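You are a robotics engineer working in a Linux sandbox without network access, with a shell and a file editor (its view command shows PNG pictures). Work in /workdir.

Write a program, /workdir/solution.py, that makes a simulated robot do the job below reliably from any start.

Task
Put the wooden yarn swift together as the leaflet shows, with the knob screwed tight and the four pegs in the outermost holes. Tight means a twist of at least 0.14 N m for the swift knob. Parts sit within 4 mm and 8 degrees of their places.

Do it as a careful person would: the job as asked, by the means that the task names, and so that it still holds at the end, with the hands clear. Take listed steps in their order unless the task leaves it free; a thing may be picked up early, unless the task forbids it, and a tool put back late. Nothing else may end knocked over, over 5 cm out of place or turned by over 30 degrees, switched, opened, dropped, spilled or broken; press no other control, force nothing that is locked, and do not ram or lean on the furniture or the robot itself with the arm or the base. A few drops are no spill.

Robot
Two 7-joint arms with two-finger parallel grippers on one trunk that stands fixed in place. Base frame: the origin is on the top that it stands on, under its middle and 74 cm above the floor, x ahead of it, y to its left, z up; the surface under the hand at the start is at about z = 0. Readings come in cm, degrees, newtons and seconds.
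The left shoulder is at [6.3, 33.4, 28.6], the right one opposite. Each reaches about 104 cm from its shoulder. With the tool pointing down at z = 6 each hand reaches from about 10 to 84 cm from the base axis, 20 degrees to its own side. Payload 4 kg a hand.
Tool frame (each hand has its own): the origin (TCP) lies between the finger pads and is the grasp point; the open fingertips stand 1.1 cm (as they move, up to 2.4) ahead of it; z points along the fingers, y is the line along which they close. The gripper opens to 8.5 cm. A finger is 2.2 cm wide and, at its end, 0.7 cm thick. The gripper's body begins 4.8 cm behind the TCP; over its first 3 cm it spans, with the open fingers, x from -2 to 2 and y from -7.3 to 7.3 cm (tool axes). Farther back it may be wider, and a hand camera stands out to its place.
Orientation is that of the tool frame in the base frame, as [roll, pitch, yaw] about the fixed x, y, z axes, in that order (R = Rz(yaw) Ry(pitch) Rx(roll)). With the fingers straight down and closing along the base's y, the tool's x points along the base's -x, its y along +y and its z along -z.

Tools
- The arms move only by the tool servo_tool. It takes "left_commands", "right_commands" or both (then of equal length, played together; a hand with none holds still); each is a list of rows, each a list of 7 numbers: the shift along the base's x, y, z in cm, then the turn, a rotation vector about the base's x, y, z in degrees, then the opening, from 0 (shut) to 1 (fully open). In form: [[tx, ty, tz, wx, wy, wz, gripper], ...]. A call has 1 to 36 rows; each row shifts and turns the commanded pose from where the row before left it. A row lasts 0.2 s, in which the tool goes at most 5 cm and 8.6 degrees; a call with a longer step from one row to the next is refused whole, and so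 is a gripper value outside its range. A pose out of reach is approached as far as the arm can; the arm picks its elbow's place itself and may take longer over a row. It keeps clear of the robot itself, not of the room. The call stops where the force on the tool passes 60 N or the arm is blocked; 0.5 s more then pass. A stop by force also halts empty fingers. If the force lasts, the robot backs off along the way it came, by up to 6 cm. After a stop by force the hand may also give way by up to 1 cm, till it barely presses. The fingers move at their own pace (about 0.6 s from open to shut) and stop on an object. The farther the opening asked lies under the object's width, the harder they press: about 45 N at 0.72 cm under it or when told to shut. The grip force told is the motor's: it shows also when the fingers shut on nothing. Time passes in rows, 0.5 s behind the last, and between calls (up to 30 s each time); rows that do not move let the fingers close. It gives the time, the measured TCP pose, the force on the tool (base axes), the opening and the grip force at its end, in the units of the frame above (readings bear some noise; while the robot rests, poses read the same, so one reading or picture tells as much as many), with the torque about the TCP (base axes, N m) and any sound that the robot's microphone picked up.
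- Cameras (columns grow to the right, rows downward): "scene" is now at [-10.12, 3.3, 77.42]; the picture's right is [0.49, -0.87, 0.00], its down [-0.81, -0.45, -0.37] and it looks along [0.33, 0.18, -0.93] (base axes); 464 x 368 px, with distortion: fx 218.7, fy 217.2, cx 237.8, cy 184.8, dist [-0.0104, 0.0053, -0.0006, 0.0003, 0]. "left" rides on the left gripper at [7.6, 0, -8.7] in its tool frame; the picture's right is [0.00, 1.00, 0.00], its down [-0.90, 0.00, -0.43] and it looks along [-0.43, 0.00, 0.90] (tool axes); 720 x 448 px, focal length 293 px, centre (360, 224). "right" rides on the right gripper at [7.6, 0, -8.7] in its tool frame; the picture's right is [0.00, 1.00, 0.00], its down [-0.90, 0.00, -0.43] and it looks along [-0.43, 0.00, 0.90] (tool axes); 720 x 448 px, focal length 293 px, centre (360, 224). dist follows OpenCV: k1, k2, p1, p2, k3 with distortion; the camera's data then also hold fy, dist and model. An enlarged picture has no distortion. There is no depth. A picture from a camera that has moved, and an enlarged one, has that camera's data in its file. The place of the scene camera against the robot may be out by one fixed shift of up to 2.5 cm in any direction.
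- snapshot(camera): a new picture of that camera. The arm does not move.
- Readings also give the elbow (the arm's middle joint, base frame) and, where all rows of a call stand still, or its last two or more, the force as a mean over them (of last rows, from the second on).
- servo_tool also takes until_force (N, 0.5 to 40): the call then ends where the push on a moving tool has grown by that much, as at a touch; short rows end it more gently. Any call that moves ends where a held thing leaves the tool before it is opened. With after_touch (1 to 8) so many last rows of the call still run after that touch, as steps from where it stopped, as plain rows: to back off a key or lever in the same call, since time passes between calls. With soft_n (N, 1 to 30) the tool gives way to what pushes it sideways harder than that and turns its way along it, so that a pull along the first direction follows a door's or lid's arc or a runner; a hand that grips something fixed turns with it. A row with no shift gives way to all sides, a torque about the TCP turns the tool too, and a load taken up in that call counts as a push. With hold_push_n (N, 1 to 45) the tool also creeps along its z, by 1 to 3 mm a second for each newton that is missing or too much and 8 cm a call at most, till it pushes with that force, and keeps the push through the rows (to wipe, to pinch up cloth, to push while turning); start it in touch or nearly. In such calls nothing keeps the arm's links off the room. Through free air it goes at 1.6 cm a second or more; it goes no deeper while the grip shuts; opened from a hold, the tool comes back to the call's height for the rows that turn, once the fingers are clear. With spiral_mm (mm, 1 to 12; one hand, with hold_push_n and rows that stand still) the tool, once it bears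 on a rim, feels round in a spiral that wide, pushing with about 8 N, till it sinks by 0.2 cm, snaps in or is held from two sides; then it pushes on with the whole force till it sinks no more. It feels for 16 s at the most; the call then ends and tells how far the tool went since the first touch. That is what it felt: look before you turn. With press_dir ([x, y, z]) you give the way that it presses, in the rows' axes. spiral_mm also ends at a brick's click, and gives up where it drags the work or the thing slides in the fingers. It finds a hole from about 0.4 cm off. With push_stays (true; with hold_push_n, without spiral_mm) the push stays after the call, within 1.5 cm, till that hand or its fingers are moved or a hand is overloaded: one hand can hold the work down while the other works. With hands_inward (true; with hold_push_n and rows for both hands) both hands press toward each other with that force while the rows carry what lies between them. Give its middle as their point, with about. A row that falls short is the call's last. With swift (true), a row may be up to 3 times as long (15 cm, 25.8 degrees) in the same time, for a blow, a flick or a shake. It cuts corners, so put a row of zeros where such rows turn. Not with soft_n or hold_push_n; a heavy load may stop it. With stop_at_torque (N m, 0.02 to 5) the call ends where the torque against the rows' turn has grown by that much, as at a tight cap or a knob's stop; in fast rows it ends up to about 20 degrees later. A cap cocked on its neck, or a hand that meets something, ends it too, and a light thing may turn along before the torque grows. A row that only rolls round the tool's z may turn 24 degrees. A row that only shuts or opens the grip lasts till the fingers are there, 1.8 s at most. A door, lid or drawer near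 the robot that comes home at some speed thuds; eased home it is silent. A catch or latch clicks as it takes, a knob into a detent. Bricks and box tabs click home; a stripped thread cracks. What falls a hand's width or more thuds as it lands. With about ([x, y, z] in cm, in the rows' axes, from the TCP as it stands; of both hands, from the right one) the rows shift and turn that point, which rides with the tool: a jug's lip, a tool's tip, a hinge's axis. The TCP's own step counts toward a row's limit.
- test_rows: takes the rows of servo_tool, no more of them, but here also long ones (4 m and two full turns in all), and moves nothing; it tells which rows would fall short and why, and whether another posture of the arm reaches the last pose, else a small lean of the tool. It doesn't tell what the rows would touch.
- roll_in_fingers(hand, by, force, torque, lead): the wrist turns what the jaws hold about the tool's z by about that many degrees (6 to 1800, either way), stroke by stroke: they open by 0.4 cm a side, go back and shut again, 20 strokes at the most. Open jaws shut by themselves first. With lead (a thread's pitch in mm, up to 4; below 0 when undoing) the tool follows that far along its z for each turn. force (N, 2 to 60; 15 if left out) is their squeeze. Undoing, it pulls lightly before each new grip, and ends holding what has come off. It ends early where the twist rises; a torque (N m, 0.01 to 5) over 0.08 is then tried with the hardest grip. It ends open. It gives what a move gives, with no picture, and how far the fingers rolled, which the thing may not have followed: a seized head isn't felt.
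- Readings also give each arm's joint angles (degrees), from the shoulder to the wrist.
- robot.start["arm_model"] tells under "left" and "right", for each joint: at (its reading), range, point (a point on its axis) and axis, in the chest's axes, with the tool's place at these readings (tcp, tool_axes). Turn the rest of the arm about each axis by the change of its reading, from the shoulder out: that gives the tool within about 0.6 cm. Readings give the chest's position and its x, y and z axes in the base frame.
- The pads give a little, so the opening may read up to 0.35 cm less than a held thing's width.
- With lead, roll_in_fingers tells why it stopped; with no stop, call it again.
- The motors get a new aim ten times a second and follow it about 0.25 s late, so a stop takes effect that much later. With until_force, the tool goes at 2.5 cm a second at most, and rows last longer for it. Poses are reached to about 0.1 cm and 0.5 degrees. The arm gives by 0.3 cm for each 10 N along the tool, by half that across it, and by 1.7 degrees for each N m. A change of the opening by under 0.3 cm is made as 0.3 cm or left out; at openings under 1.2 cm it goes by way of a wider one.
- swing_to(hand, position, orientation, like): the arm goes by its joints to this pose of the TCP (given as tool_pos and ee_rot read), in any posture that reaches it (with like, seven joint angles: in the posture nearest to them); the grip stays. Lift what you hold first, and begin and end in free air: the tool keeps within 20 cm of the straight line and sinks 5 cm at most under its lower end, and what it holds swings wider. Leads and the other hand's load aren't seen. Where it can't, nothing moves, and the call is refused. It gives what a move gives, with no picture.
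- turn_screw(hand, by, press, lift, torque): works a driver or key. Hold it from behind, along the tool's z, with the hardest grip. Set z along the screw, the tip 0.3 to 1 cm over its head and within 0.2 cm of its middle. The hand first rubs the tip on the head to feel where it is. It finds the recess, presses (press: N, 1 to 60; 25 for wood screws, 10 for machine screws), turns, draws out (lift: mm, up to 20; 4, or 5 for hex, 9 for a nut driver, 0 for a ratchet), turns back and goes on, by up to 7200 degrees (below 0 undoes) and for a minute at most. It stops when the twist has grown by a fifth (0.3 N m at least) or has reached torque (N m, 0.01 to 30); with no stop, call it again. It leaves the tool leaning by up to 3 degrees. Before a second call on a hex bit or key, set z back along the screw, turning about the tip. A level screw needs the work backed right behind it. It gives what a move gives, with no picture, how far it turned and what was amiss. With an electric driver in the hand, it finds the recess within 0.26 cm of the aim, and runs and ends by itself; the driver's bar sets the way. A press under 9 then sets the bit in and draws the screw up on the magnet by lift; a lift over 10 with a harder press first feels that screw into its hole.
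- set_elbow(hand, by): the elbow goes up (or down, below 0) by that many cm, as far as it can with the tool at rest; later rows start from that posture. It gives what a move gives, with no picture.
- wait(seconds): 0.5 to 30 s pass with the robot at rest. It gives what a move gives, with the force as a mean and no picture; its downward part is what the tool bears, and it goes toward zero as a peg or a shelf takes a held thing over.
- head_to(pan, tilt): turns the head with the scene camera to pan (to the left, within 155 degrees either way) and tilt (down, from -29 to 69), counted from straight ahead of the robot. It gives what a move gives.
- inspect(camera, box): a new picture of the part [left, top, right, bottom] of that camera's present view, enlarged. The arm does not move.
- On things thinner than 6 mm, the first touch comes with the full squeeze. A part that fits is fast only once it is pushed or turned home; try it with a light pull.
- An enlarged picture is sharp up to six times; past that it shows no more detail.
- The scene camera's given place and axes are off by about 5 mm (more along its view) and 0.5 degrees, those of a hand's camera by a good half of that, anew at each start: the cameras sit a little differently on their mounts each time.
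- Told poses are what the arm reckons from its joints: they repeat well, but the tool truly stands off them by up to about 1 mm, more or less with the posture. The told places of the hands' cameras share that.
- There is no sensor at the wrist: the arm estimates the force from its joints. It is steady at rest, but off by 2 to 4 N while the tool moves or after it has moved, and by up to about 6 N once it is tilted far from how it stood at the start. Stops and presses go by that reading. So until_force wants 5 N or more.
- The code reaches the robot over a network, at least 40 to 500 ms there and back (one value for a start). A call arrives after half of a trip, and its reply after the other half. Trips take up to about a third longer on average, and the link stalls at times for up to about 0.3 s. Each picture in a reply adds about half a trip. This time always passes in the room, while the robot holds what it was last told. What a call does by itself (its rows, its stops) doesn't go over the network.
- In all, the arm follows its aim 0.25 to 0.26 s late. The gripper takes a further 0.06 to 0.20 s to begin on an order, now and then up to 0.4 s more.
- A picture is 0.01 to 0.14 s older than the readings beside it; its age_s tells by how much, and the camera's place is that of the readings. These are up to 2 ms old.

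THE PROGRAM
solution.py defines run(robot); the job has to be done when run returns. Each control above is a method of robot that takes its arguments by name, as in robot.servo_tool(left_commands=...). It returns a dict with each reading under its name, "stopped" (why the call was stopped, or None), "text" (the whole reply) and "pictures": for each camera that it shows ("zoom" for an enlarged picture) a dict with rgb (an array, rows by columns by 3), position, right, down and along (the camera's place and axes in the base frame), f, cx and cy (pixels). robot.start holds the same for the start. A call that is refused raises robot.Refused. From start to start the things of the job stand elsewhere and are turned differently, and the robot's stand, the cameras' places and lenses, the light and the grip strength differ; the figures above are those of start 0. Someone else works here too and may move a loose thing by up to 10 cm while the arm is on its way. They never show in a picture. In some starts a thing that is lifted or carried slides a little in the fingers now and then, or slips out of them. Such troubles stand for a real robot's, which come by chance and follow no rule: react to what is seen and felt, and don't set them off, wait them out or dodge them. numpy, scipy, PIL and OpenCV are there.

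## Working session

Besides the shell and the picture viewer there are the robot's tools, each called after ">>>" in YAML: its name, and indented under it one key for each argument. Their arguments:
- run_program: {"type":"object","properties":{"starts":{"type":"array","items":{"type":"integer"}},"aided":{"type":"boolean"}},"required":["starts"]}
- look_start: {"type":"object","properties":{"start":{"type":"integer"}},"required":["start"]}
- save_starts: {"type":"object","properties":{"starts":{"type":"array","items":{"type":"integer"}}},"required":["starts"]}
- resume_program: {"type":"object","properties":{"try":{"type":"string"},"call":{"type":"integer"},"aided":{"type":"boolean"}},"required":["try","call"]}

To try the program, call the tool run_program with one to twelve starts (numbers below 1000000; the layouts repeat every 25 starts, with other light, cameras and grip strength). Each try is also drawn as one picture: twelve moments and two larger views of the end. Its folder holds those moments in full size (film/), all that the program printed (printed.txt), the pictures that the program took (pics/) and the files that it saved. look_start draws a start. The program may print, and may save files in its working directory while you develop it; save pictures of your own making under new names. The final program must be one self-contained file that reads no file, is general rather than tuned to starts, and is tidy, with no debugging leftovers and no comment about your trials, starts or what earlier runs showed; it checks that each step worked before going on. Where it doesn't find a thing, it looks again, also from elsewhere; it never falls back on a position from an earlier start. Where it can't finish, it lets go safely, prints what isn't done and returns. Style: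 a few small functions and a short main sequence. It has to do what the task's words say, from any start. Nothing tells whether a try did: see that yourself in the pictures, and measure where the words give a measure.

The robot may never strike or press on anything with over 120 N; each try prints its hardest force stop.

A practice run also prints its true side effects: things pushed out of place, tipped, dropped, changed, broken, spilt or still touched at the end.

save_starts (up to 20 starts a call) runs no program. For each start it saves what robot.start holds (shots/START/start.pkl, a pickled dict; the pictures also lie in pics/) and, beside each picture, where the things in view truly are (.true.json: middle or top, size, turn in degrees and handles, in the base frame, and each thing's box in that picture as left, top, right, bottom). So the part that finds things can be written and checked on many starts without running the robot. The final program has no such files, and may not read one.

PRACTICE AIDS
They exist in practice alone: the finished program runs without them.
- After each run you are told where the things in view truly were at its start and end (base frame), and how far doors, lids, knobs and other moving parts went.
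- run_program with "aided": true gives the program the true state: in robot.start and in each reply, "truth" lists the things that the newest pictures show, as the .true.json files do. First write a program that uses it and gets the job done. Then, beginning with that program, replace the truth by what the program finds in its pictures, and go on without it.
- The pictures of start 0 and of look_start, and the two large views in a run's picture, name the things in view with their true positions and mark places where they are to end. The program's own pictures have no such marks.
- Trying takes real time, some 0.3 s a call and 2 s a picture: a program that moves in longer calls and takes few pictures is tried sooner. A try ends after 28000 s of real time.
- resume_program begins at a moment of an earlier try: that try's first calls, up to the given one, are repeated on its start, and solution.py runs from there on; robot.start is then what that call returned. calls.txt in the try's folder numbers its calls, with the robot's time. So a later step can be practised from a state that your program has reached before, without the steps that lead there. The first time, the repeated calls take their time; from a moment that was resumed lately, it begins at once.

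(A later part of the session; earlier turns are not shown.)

```bash
cd /workdir; sed -n 900,1330p solution.py
```

```text
    for guess in [guess for score, guess in proposals if score > max(.15, .6 * proposals[0][0])]:
        ray = guess.at + part.height * UP - eye
        slid = [guess.shifted(ray / ray[2] * (z - guess.at[2])) for z in heights if abs(z - guess.at[2]) < 2.3]
        flat = max((refind(part, views, pose, FLAT) for pose in slid), key=lambda fit: fit[0])
        if flat[0] < .25:
            continue
        if isinstance(part, Lying):
            ends = flat, refind(part, views, flat[1] @ level([part.part.tenon, 0, 0], 180), NEAR)
            flat = max(ends, key=lambda fit: fit[0] + right_way_round(part, views, fit[1]))
        tilted = refind(part, views, flat[1], ASKEW) if askew else flat
        found.append(tilted if tilted[0] > flat[0] + .06 else flat)
    least = {KNOB: .52, LYING_COLLAR: .53, LYING_PEG: .53, LYING_KNOB: .38}.get(part, SURE)
    found.sort(key=lambda fit: -fit[0])
    return [pose for score, pose in found if score > least and right_way_round(part, views, pose)]


# ---------------------------------------------------------------- the job


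@dataclass(eq=False)
class Step:
    """A part, and its place in the swift's frame, whose x runs along the foot."""
    part: object
    place: Pose

STEPS = [Step(FOOT, level([0, 0, 0])), Step(CROSS_FOOT, level([0, 0, 0], 90)),
         Step(COLLAR, level([0, 0, 2.2])), Step(WASHER, level([0, 0, 4.4])),
         Step(LOWER_ARM, level([0, 0, 4.9])), Step(UPPER_ARM, level([0, 0, 4.9], 90)), Step(KNOB, level([0, 0, 6.8])),
         *(Step(PEG, level(PEG_REACH * toward(angle) + 5.1 * UP)) for angle in (180, -90, 90, 0))]
MATE = {CROSS_FOOT: FOOT, UPPER_ARM: LOWER_ARM}
TRIES = 6
TIGHT, PITCH = .25, 1.25  # the knob's torque in N m and its thread in mm
MIDDLE, RACK = (26, 15, -10), (29, -12, 15)
ZONES = {'left': [(28, 50, 18), (27, 33, 0), MIDDLE, (36, 42, 0)],
         'right': [RACK, MIDDLE, (22, 0, 30), (14, 15, -20), (24, 21, -20)]}
LAID_OUT = {FOOT: [0], COLLAR: [2.1, 0], WASHER: [2.9, 2.1, 0], KNOB: [2.1, 0], PEG: [.5]}
LEDGES = [0, .8, 2.2, 4.4, 6.7]
BEHIND_MAST = ([-9, 0], 11)


class Bench:
    """The two hands, and what is known of the things on the mat."""

    def __init__(self, robot):
        self.left, self.right = Hand(robot, 'left'), Hand(robot, 'right')
        self.leaflet = self.site = self.swift = self.source = None
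        self.done, self.spare_pegs, self.snags, self.views = [], [], [], []
        self.astray = set()

    def hand_for(self, part):
        return self.left if part in (CROSS_FOOT, LOWER_ARM, UPPER_ARM) else self.right

    def look_round(self):
        """Checks the cameras, finds the leaflet and picks the site where the swift's arms have the most room."""
        for hand in self.left, self.right:
            hand.move(Pose(at_height(hand.pose.at, 39), hand.pose.axes))
        for hand in self.left, self.right:
            hand.swing(UNFOLD[hand.side])
        views = self.left.survey()
        self.left.rest()
        views += self.right.survey()
        score, self.leaflet = search(LEAFLET, views, [42, 15], 36, [level([0, 0, 0], a) for a in range(-45, 45)])[0]
        if score < .15:
            raise Trouble('the leaflet is nowhere to be seen')
        gap = room(self.leaflet, np.array([26., 15.5, 5.]))
        self.site = self.swift = level([np.clip(gap + 4, 16, 18), 15.5, 0], -90)

    def find(self, part):
        """Looks over one stretch after another for such loose parts; yields (the shape it lies in, its pose)."""
        hand, astray = self.hand_for(part), part in self.astray - {FOOT}
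        fitted = [(self.swift @ step.place).at for step in self.done]
        heights = set(LAID_OUT.get(part, [.8, 0]) + ([0, 2.1] if part is PEG else LEDGES) * astray)
        for zone in [MIDDLE] * (part is FOOT) + ZONES[hand.side]:
            self.views = hand.look_over(*zone, count=3 if astray or zone is RACK else 2)
            found = spot(part, self.views, heights, astray and part is not PEG, fitted)
            if part is PEG:
                found.sort(key=lambda pose: pose.at[2] < 1.5)
            if zone is RACK:
                self.spare_pegs = found if part is PEG else spot(PEG, self.views, LAID_OUT[PEG])
            yield from ((part, pose) for pose in found)
            for shape in FALLEN.get(part, []) * astray:
                yield from ((shape, pose) for pose in spot(shape, self.views, [0, 1, 2.1, 6.7], True))

    def obstacles(self, taken):
        """Points on the leaflet and on the parts other than the one at that pose."""
        face = [[LEAFLET.slope * z, y, z] for z in range(0, 27, 2) for y in range(-21, 22, 2)]
        things = [(step.part, self.swift @ step.place) for step in self.done]
        things += [(PEG, pose) for pose in self.spare_pegs]
        return np.vstack([self.leaflet.place(face)] + [pose.place(part.bulk()) for part, pose in things
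                                                       if np.linalg.norm((pose.at - taken.at)[:2]) > 1])

    def clutter(self, part, pose):
        """Points on the wooden things, such as the rack, that stand round a small part on the mat."""
        spots = grid(at_height(pose.at, 2.1), 12, .4)
        wooden = np.mean([looks(view.colours(spots), 'tan') for view in self.views], 0) > .6
        wooden = cv2.morphologyEx(np.uint8(wooden), cv2.MORPH_OPEN, np.ones((3, 3))) > 0
        own = np.abs(pose.local(spots))[..., :2] < np.array([getattr(part, 'length', part.width), part.width]) / 2 + .9
        return spots[wooden & ~own.all(-1) & (pose.at[2] < 1.6)]

    def choose_grip(self, part, pose, grips, margin):
        """The first grip in reach that is that far clear of things, as (part's pose, tool's pose, opening)."""
        hand, points = self.hand_for(part), self.obstacles(pose)
        if hand is self.right and part is not FOOT:
            points = np.vstack([points, self.clutter(part, pose), *self.snags])
        opening = span(part) + (1.8 if margin > .4 else .8)
        for pose, goal in grips(part, pose):
            if min(clearance(goal.shifted(z * UP), opening, points) for z in (0, 2, 4, 6)) > margin:
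                if hand.reaches(*hand.route(goal.shifted(-.6 * UP))):
                    return pose, goal, opening

    def take(self, part, pose, grips, margin=.5):
        """Takes a part with the first of the grips that will do; tells whether there was one."""
        hand, grip = self.hand_for(part), self.choose_grip(part, pose, grips, margin)
        if not grip:
            return False
        pose, goal, hand.opening = grip
        hand.travel(goal.shifted(4.5 * UP))
        view, unsure = hand.look(), pose.tilt > 1 or part is LYING_PEG and pose.at[2]
        guess = refind(part, [view, view] + self.views, pose, ASKEW)[1] if unsure else pose
        self.source = sight(part, view, guess, NEAR)
        thin = part is LYING_PEG or part is WASHER and pose.at[2] < 2.5  # the fingertips feel for what it lies on
        goal = self.source @ pose.inverse() @ goal
        hand.move(goal.shifted(4 * UP))
        if hand.move(goal.shifted(-.5 * thin * UP), step=.4, touch=8) and hand.pose.at[2] > goal.at[2] + .6:
            if hand is self.left:
                self.drag_clear(part, goal)
            else:
                self.snags += [hand.pose.place([0, side * (hand.opening / 2 + .3), 2.4]) for side in (-1, 1)]
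            raise Trouble(f'the fingers met something beside the {part.name}')
        if thin:
            hand.move(hand.measured().shifted(.2 * UP))
        if not -.5 < hand.grip(0) - span(part) < .3:
            raise Trouble(f'the fingers missed the {part.name}')
        hand.take_hold(part, self.source)
        return True

    def drag_clear(self, bar, grip):
        """Presses the shut left fingertips on a bar where it is gripped and draws it away from its neighbour."""
        beside = [line([2, y, 2], [8, y, 2])[:, :3] for y in (-bar.width / 2 - 1.3, bar.width / 2 + 1.3)]
        wood = [share_of('red', self.views, self.source.place(points)) for points in beside]
        hand, away = self.left, np.sign(wood[0] - wood[1]) * self.source.axes[:, 1]
        hand.move(grip.shifted(4 * UP))
        hand.grip(0)
        hand.move(grip.shifted(3 * UP - .6 * away))
        if hand.move(hand.pose.shifted(-2 * UP), step=.2, touch=6):
            pressing = hand.pose.shifted(-.3 * UP)
            hand.move(pressing, pressing.shifted(3 * away), pressing.shifted(3 * away + 2 * UP), step=.3)

    def free_spot(self, part):
        """A bare place for the part in the right hand, if possible one where it can be gripped for fitting."""
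        def bare(at):
            return max(looks(view.colours(grid(at, 5, .5)), 'green').mean() for view in self.views)

        def open_to(pose):
            there = hand.tool_for(pose)
            return clearance(there, span(part) + 1.8, self.obstacles(pose)) > .3 and hand.reaches(*hand.route(there))

        hand, yaws = self.right, (10, -20, -50) if part in LAID_OUT else (-60, -45, -75, -30)
        spots = [self.site.at + [x, y, 0] for x, y in ((11.5, -11.5), (14, -15), (17, -20), (20, -27))]
        spots.sort(key=lambda at: -min(bare(at), .9))
        poses = list(filter(open_to, [level(at, yaw) for at in spots for yaw in (*yaws, hand.load_pose().yaw)]))
        if not poses:
            raise Trouble(f'there is no room to lay the {part.name} down')
        return next((pose for pose in poses if self.choose_grip(part, pose, fitting_grips, .5)), poses[0])

    def lay_aside(self, part):
        """Takes the part in the right hand to a free spot; returns its pose there."""
        self.right.move(self.right.pose.shifted(2 * UP), step=1)
        pose = self.free_spot(part)
        self.right.travel(self.right.tool_for(pose.shifted(2 * UP)))
        set_down(self.right, pose)
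        return pose

    def pick_up(self, part, seen=None):
        """Takes a part so that it can be fitted, if need be by way of a free spot; returns the hand."""
        hand = self.hand_for(part)
        for shape, pose in [(part, seen)] if seen else self.find(part):
            if self.take(shape, pose, fitting_grips):
                break
            if any(self.take(shape, pose, other_grips, margin) for margin in (.5, .2, -.3)):
                if self.take(shape, self.lay_aside(shape), fitting_grips):
                    break
        else:
            raise Trouble(f'no {part.name} is seen where it can be gripped')
        if shape is LYING_PEG:
            hand.load, hand.held = PEG, hand.held @ shape.frame
            self.source = self.source @ shape.frame
            self.roll_upright(hand)
        elif shape is not part:
            self.tip_over(hand)
            raise Trouble(f'the {part.name} did not lie the right way up')
        return hand

    def roll_upright(self, hand):
        """Half a turn of the slanting tool about its own axis brings a lying peg's tenon down."""
        high, way = Pose(at_height(hand.pose.at, 27), hand.pose.axes), np.sign(heading_of(hand.pose) - SEAM + 180)
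        hand.move(high, *(high.turned([0, 0, way * angle]) for angle in (90, 180)))

    def tip_over(self, hand):
        """Gives a ring in the slanting tool most of a quarter turn and lets it tip the rest of the way."""
        pose = self.free_spot(hand.load).shifted(5 * UP)
        hand.travel(hand.tool_for(pose))
        hand.carry(pose.turned([0, hand.pose.tilt - 194, 0]))
        hand.move(hand.pose.shifted(-8 * UP), step=.3, touch=6)
        hand.release()

    def over_mat(self):
        """A waypoint for the right hand's load over the open mat, where it can be picked up again if it slips."""
        load = self.right.load_pose()
        at = at_height(self.swift.at + [8, -13, 0], max(CARRY_HEIGHT, load.at[2]))
        return self.right.tool_for(level(at, load.yaw))

    def place_foot(self, step, seen):
        """Lifts the foot by its stud to the site."""
        self.pick_up(FOOT, seen)
        self.right.carry(self.source.shifted(.8 * UP), step=1)
        set_down(self.right, self.site)
        self.swift = self.site

    def thread_on(self, step, seen):
        """Takes a part to the stud and lowers it on to its seat."""
        part, place = step.part, self.swift @ step.place
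        hand = self.pick_up(part, seen)
        if isinstance(part, Bar):
            yaw, aside = place.yaw, 3.6 * toward(place.yaw + 90)
            hand.carry(*plan_carry(part, hand.load_pose(), level(place.at + aside, yaw), self.leaflet))
        else:
            yaw, aside = 0, 3.2 * toward(0)
            hand.travel(self.over_mat(), hand.tool_for(level(at_height(place.at + aside, CARRY_HEIGHT), yaw)))
        for _ in range(2):
            view, base = line_up(hand, STUD, level(at_height(place.at, 0), yaw), STUD.height + 2, aside)
            if part in MATE:
                mate = level(at_height(base.at, place.at[2]), yaw - 90)
                slack = TIPPED if part in self.astray else SWIVEL
                base = level(base.at, sight(MATE[part], view, mate, slack, on_stud=True).yaw + 90)
            if lower_on_stud(hand, base, place.at[2]):
                return hand.release()
            hand.carry(base.shifted((STUD.height + 2) * UP), step=1)
        raise Trouble(f'the {part.name} does not go on')

    def start_knob(self):
        """Sets the knob, gripped from straight above, on the stud so that the stud's tip enters its bore."""
        hand, base, aside = self.pick_up(KNOB), level(self.swift.at, 45), 1.8 * toward(45)
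        hand.travel(self.over_mat(), hand.tool_for(base.shifted(11 * UP + aside)))
        base = line_up(hand, STUD, base, STUD.height + 1.5, aside)[1]
        hand.held = Pose(hand.held.at, hand.pose.axes.T @ base.axes)
        hand.carry(base.shifted((STUD.height + 1) * UP))
        for k in range(10):
            tip = base.shifted(STUD.height * UP + .04 * np.sqrt(k) * toward(137.5 * k))
            hand.carry(tip.shifted(.4 * UP))
            hand.carry(tip.shifted(-UP), step=.08, touch=5)
            if hand.load_pose().at[2] < STUD.height - .07 + .01 * k:
                hand.load = None
                return
        raise Trouble('the knob does not sit on the stud')

    def brace_foot(self):
        """Sets the shut left fingertips beside the foot to keep it from turning; returns the pose they came from."""
        axes = attitude(self.swift.yaw + 110, 42)
        brace = Pose(self.swift.place([-11.5, 2.45, 1.8]) - axes @ [1.1, .7, 2.4], axes)
        before = brace.shifted(2 * toward(self.swift.yaw + 110) + UP)
        self.left.opening = 0
        self.left.travel(before)
        self.left.move(brace, step=.5)
        return before

    def screw_knob(self, step, seen):
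        """Screws the knob down until the twist rises to the torque."""
        hand = self.right
        if seen:
            hand.opening = KNOB.width + 1.8
            hand.travel(tips_at(seen.at + 4 * UP, 45, 0))
            hand.move(tips_at(seen.at + .4 * UP, 45, 0), step=.5, touch=10)
        else:
            self.start_knob()
        before = self.brace_foot()
        for _ in range(6):
            stopped = hand.call('roll_in_fingers', hand=hand.side, by=1800, force=20, torque=TIGHT, lead=PITCH)
            if stopped:
                break
        hand.pose, hand.opening = hand.measured(), KNOB.width + 1.8
        hand.move(hand.pose.shifted(6 * UP), step=1)
        self.left.move(before)
        self.left.rest()
        hand.move(hand.pose.shifted(4 * UP))
        hand.swing(tool([22, 8, 22], 20, 10))
        if 'rose to the torque' not in stopped:
            raise Trouble(stopped or 'it does not get tight')

    def bring_peg(self, place):
        """Takes the held peg over its place at a heading that suits; returns the hole's pose at that heading."""
        hand = self.right
        beyond = place.at[0] < self.swift.at[0] - 9 or place.at[1] > self.swift.at[1] + 9
        over_hub, points = at_height(self.swift.at, max(CARRY_HEIGHT, hand.load_pose().at[2])), self.obstacles(place)
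        about = 180 if hand.held.axes[0, 2] < 0 else 0  # a peg picked up from lying is held with the camera underneath
        for heading in headings(np.interp(place.at[1], [15, 33], [30, -60]) + about, 105):
            hole = level(place.at + PEG.tenon * UP, heading)
            way = [level(over_hub, heading)] * int(beyond) + [hole.shifted(3 * UP + 2 * toward(heading))]
            path = [self.over_mat(), *map(hand.tool_for, way)]
            low = hand.tool_for(hole.shifted(-3 * UP))
            if min(clearance(p, 3.4, points) for p in (path[-1], low)) > .7 and hand.reaches(*hand.route(*path), low):
                hand.travel(*path)
                return hole
        raise Trouble('the hole is out of reach')

    def insert_peg(self, step, seen):
        self.right.clear_height = 20.5
        hand = self.pick_up(PEG, seen)
        hand.move(hand.pose.shifted(2.5 * UP), step=1)
        hole = self.bring_peg(self.swift @ step.place)
        for k in range(10):
            hole = line_up(hand, PEG_HOLE, hole, 1.5, 2 * toward(hole.yaw))[1]
            if push_in_peg(hand, hole.shifted(.06 * np.sqrt(max(0, k - 1)) * toward(137.5 * k))):
                return hand.release()
        raise Trouble('the peg does not go in')

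    def look_at_place(self, step):
        """The pose of the step's part if it is at or just over its place, and whether it sits there."""
        part, place = step.part, self.swift @ step.place
        hand = self.hand_for(part)
        views = hand.look_over(*(MIDDLE if part is not PEG else (max(place.at[0] + 5, 14), min(place.at[1], 24), -20)))
        hand.rest()
        stacked = [.4, .4, .7, .3, .3, 3 if isinstance(part, Bar) else .1]
        score, pose = confirm(part, views, place, {PEG: [.5, .5, .3, 4, 4, .1], FOOT: NEAR}.get(part, stacked))
        if score < SURE or share_of(part.colour, views, pose.place(part.skin())) < .3:
            return None, False
        proud, limit, yaw = pose.at[2] - place.at[2], .55, self.swift.yaw
        if part is KNOB:
            arm = refind(UPPER_ARM, views, self.swift @ level([0, 0, 4.9], 90), [.4, .4, .3, .1, .1, 4])[1]
            proud, limit, yaw = proud - (arm.at[2] - 4.9), .4, arm.yaw - 90
        elif isinstance(part, Bar):
            yaw = pose.yaw - step.place.yaw
        elif part is PEG:
            yaw += wrap(bearing(pose.at - self.swift.at) - bearing(place.at - self.swift.at))
        seated = proud < limit and pose.tilt < 5
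        if seated:
            self.swift = level(self.swift.at if part is PEG else at_height(pose.at, 0), yaw)
        return pose, seated

    def find_swift(self):
        """Finds the swift anew by its uppermost bar; while it has no arms, it is taken back to the site."""
        top = [step for step in self.done if isinstance(step.part, Bar)][-1]
        for zone in ZONES['right'][1:]:
            views = self.right.look_over(*zone)
            fit = confirm(top.part, views, self.swift @ top.place, TIPPED)
            poses = [fit[1]] if fit[0] > SURE else spot(top.part, views, [top.place.at[2]], askew=True)
            if poses:
                break
        else:
            raise Trouble('the swift is nowhere to be seen')
        pose = min(poses, key=lambda pose: np.linalg.norm(pose.at - self.swift.at))
        turned = wrap(pose.yaw - self.swift.yaw, 90 if top.part in MATE else 180)
        self.swift = level(at_height(pose.at, 0), self.swift.yaw + turned)
        away = self.site.inverse() @ self.swift
        if top.part in (FOOT, CROSS_FOOT) and (np.linalg.norm(away.at) > 2 or abs(away.yaw) > 8):
            self.attempt(STEPS[0], self.swift)
        self.right.rest()

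    def put_back(self, hand):
        if hand is self.left:
            hand.carry(*plan_carry(hand.load, hand.load_pose(), self.source, self.leaflet))
        elif hand.load is not FOOT:
            hand.travel(hand.tool_for(self.source.shifted(3 * UP)))
        set_down(hand, self.source)

    def let_go(self):
        """Puts back what is still held, or else sets it down where it is, and takes the hands away."""
        for hand in self.right, self.left:
            with suppress(Trouble):
                if hand.load:
                    self.put_back(hand)
            with suppress(Trouble):
                if hand.load:
                    hand.move(hand.pose.shifted(-hand.load_pose().at[2] * UP), step=.5, touch=8)
            with suppress(Trouble):
                if hand.load or hand.pose.at[2] < hand.clear_height - 1:
                    hand.release()
                hand.rest()

    @contextmanager
    def letting_go_on_trouble(self, step):
        try:
            yield
        except Trouble as trouble:
            print(f'{step.part.name}: {trouble}')
            self.let_go()

    def attempt(self, step, seen):
        """One go at a step; `seen` is the part's pose if it is known. Tells whether all went smoothly."""
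        fit = {FOOT: self.place_foot, KNOB: self.screw_knob, PEG: self.insert_peg}.get(step.part, self.thread_on)
        with self.letting_go_on_trouble(step):
            fit(step, seen)
            return True
        return False

    def see_to(self, step):
        """Gets a part to its place, trying again until a look shows it sitting there."""
        seen, self.snags = None, []
        for _ in range(TRIES):
            smooth, seen = self.attempt(step, seen), None
            with self.letting_go_on_trouble(step):
                seen, seated = self.look_at_place(step)
                if seated and (smooth or step.part is not KNOB):
                    return self.done.append(step)
                self.astray.add(step.part)
                if self.done:
                    self.find_swift()
        raise Trouble(f'the {step.part.name} is not in its place')

    def check_pegs(self):
        """Puts in again any peg that has not stayed in its hole."""
        for step in self.done[-4:-1]:
            if not self.look_at_place(step)[1]:
                self.done.remove(step)
                self.see_to(step)


def run(robot):
    bench = Bench(robot)
    try:
        bench.look_round()
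        for step in STEPS:
            bench.see_to(step)
        bench.check_pegs()
        print('The swift is together.')
    except Trouble as trouble:
        bench.let_go()
        print(f'Stopped: {trouble}. Not done:', ', '.join(step.part.name for step in STEPS if step not in bench.done))
```

```bash
cd /workdir; for d in runs/058_start*; do echo "== $d"; grep -n "roll_in_fingers" $d/calls.txt | cut -c1-260 | tail -3; done; ls runs/058_start703 | head -20
```

```text
== runs/058_start519
263:263 485.6 s roll_in_fingers
264:264 545.8 s roll_in_fingers
265:265 596.5 s roll_in_fingers
== runs/058_start700
256:256 454.0 s roll_in_fingers
257:257 514.2 s roll_in_fingers
258:258 563.8 s roll_in_fingers
== runs/058_start703
336:336 531.9 s roll_in_fingers
337:337 592.0 s roll_in_fingers
338:338 642.2 s roll_in_fingers
== runs/058_start705
253:253 415.3 s roll_in_fingers
254:254 475.2 s roll_in_fingers
255:255 525.2 s roll_in_fingers
== runs/058_start708
257:257 452.8 s roll_in_fingers
258:258 513.0 s roll_in_fingers
259:259 561.8 s roll_in_fingers
== runs/058_start710
260:260 457.5 s roll_in_fingers
261:261 516.9 s roll_in_fingers
262:262 566.9 s roll_in_fingers
== runs/058_start712
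228:228 407.7 s roll_in_fingers
229:229 467.5 s roll_in_fingers
230:230 518.5 s roll_in_fingers
== runs/058_start714
266:266 490.1 s roll_in_fingers
267:267 550.2 s roll_in_fingers
268:268 599.8 s roll_in_fingers
== runs/058_start717
251:251 417.4 s roll_in_fingers
252:252 477.4 s roll_in_fingers
253:253 527.1 s roll_in_fingers
== runs/058_start719
296:296 545.3 s roll_in_fingers
297:297 605.3 s roll_in_fingers
298:298 655.8 s roll_in_fingers
== runs/058_start721
252:252 428.8 s roll_in_fingers
253:253 489.0 s roll_in_fingers
254:254 539.0 s roll_in_fingers
== runs/058_start724
252:252 469.6 s roll_in_fingers
253:253 529.6 s roll_in_fingers
254:254 578.6 s roll_in_fingers
calls.txt
film
film.png
pics
printed.txt
solution.py
```

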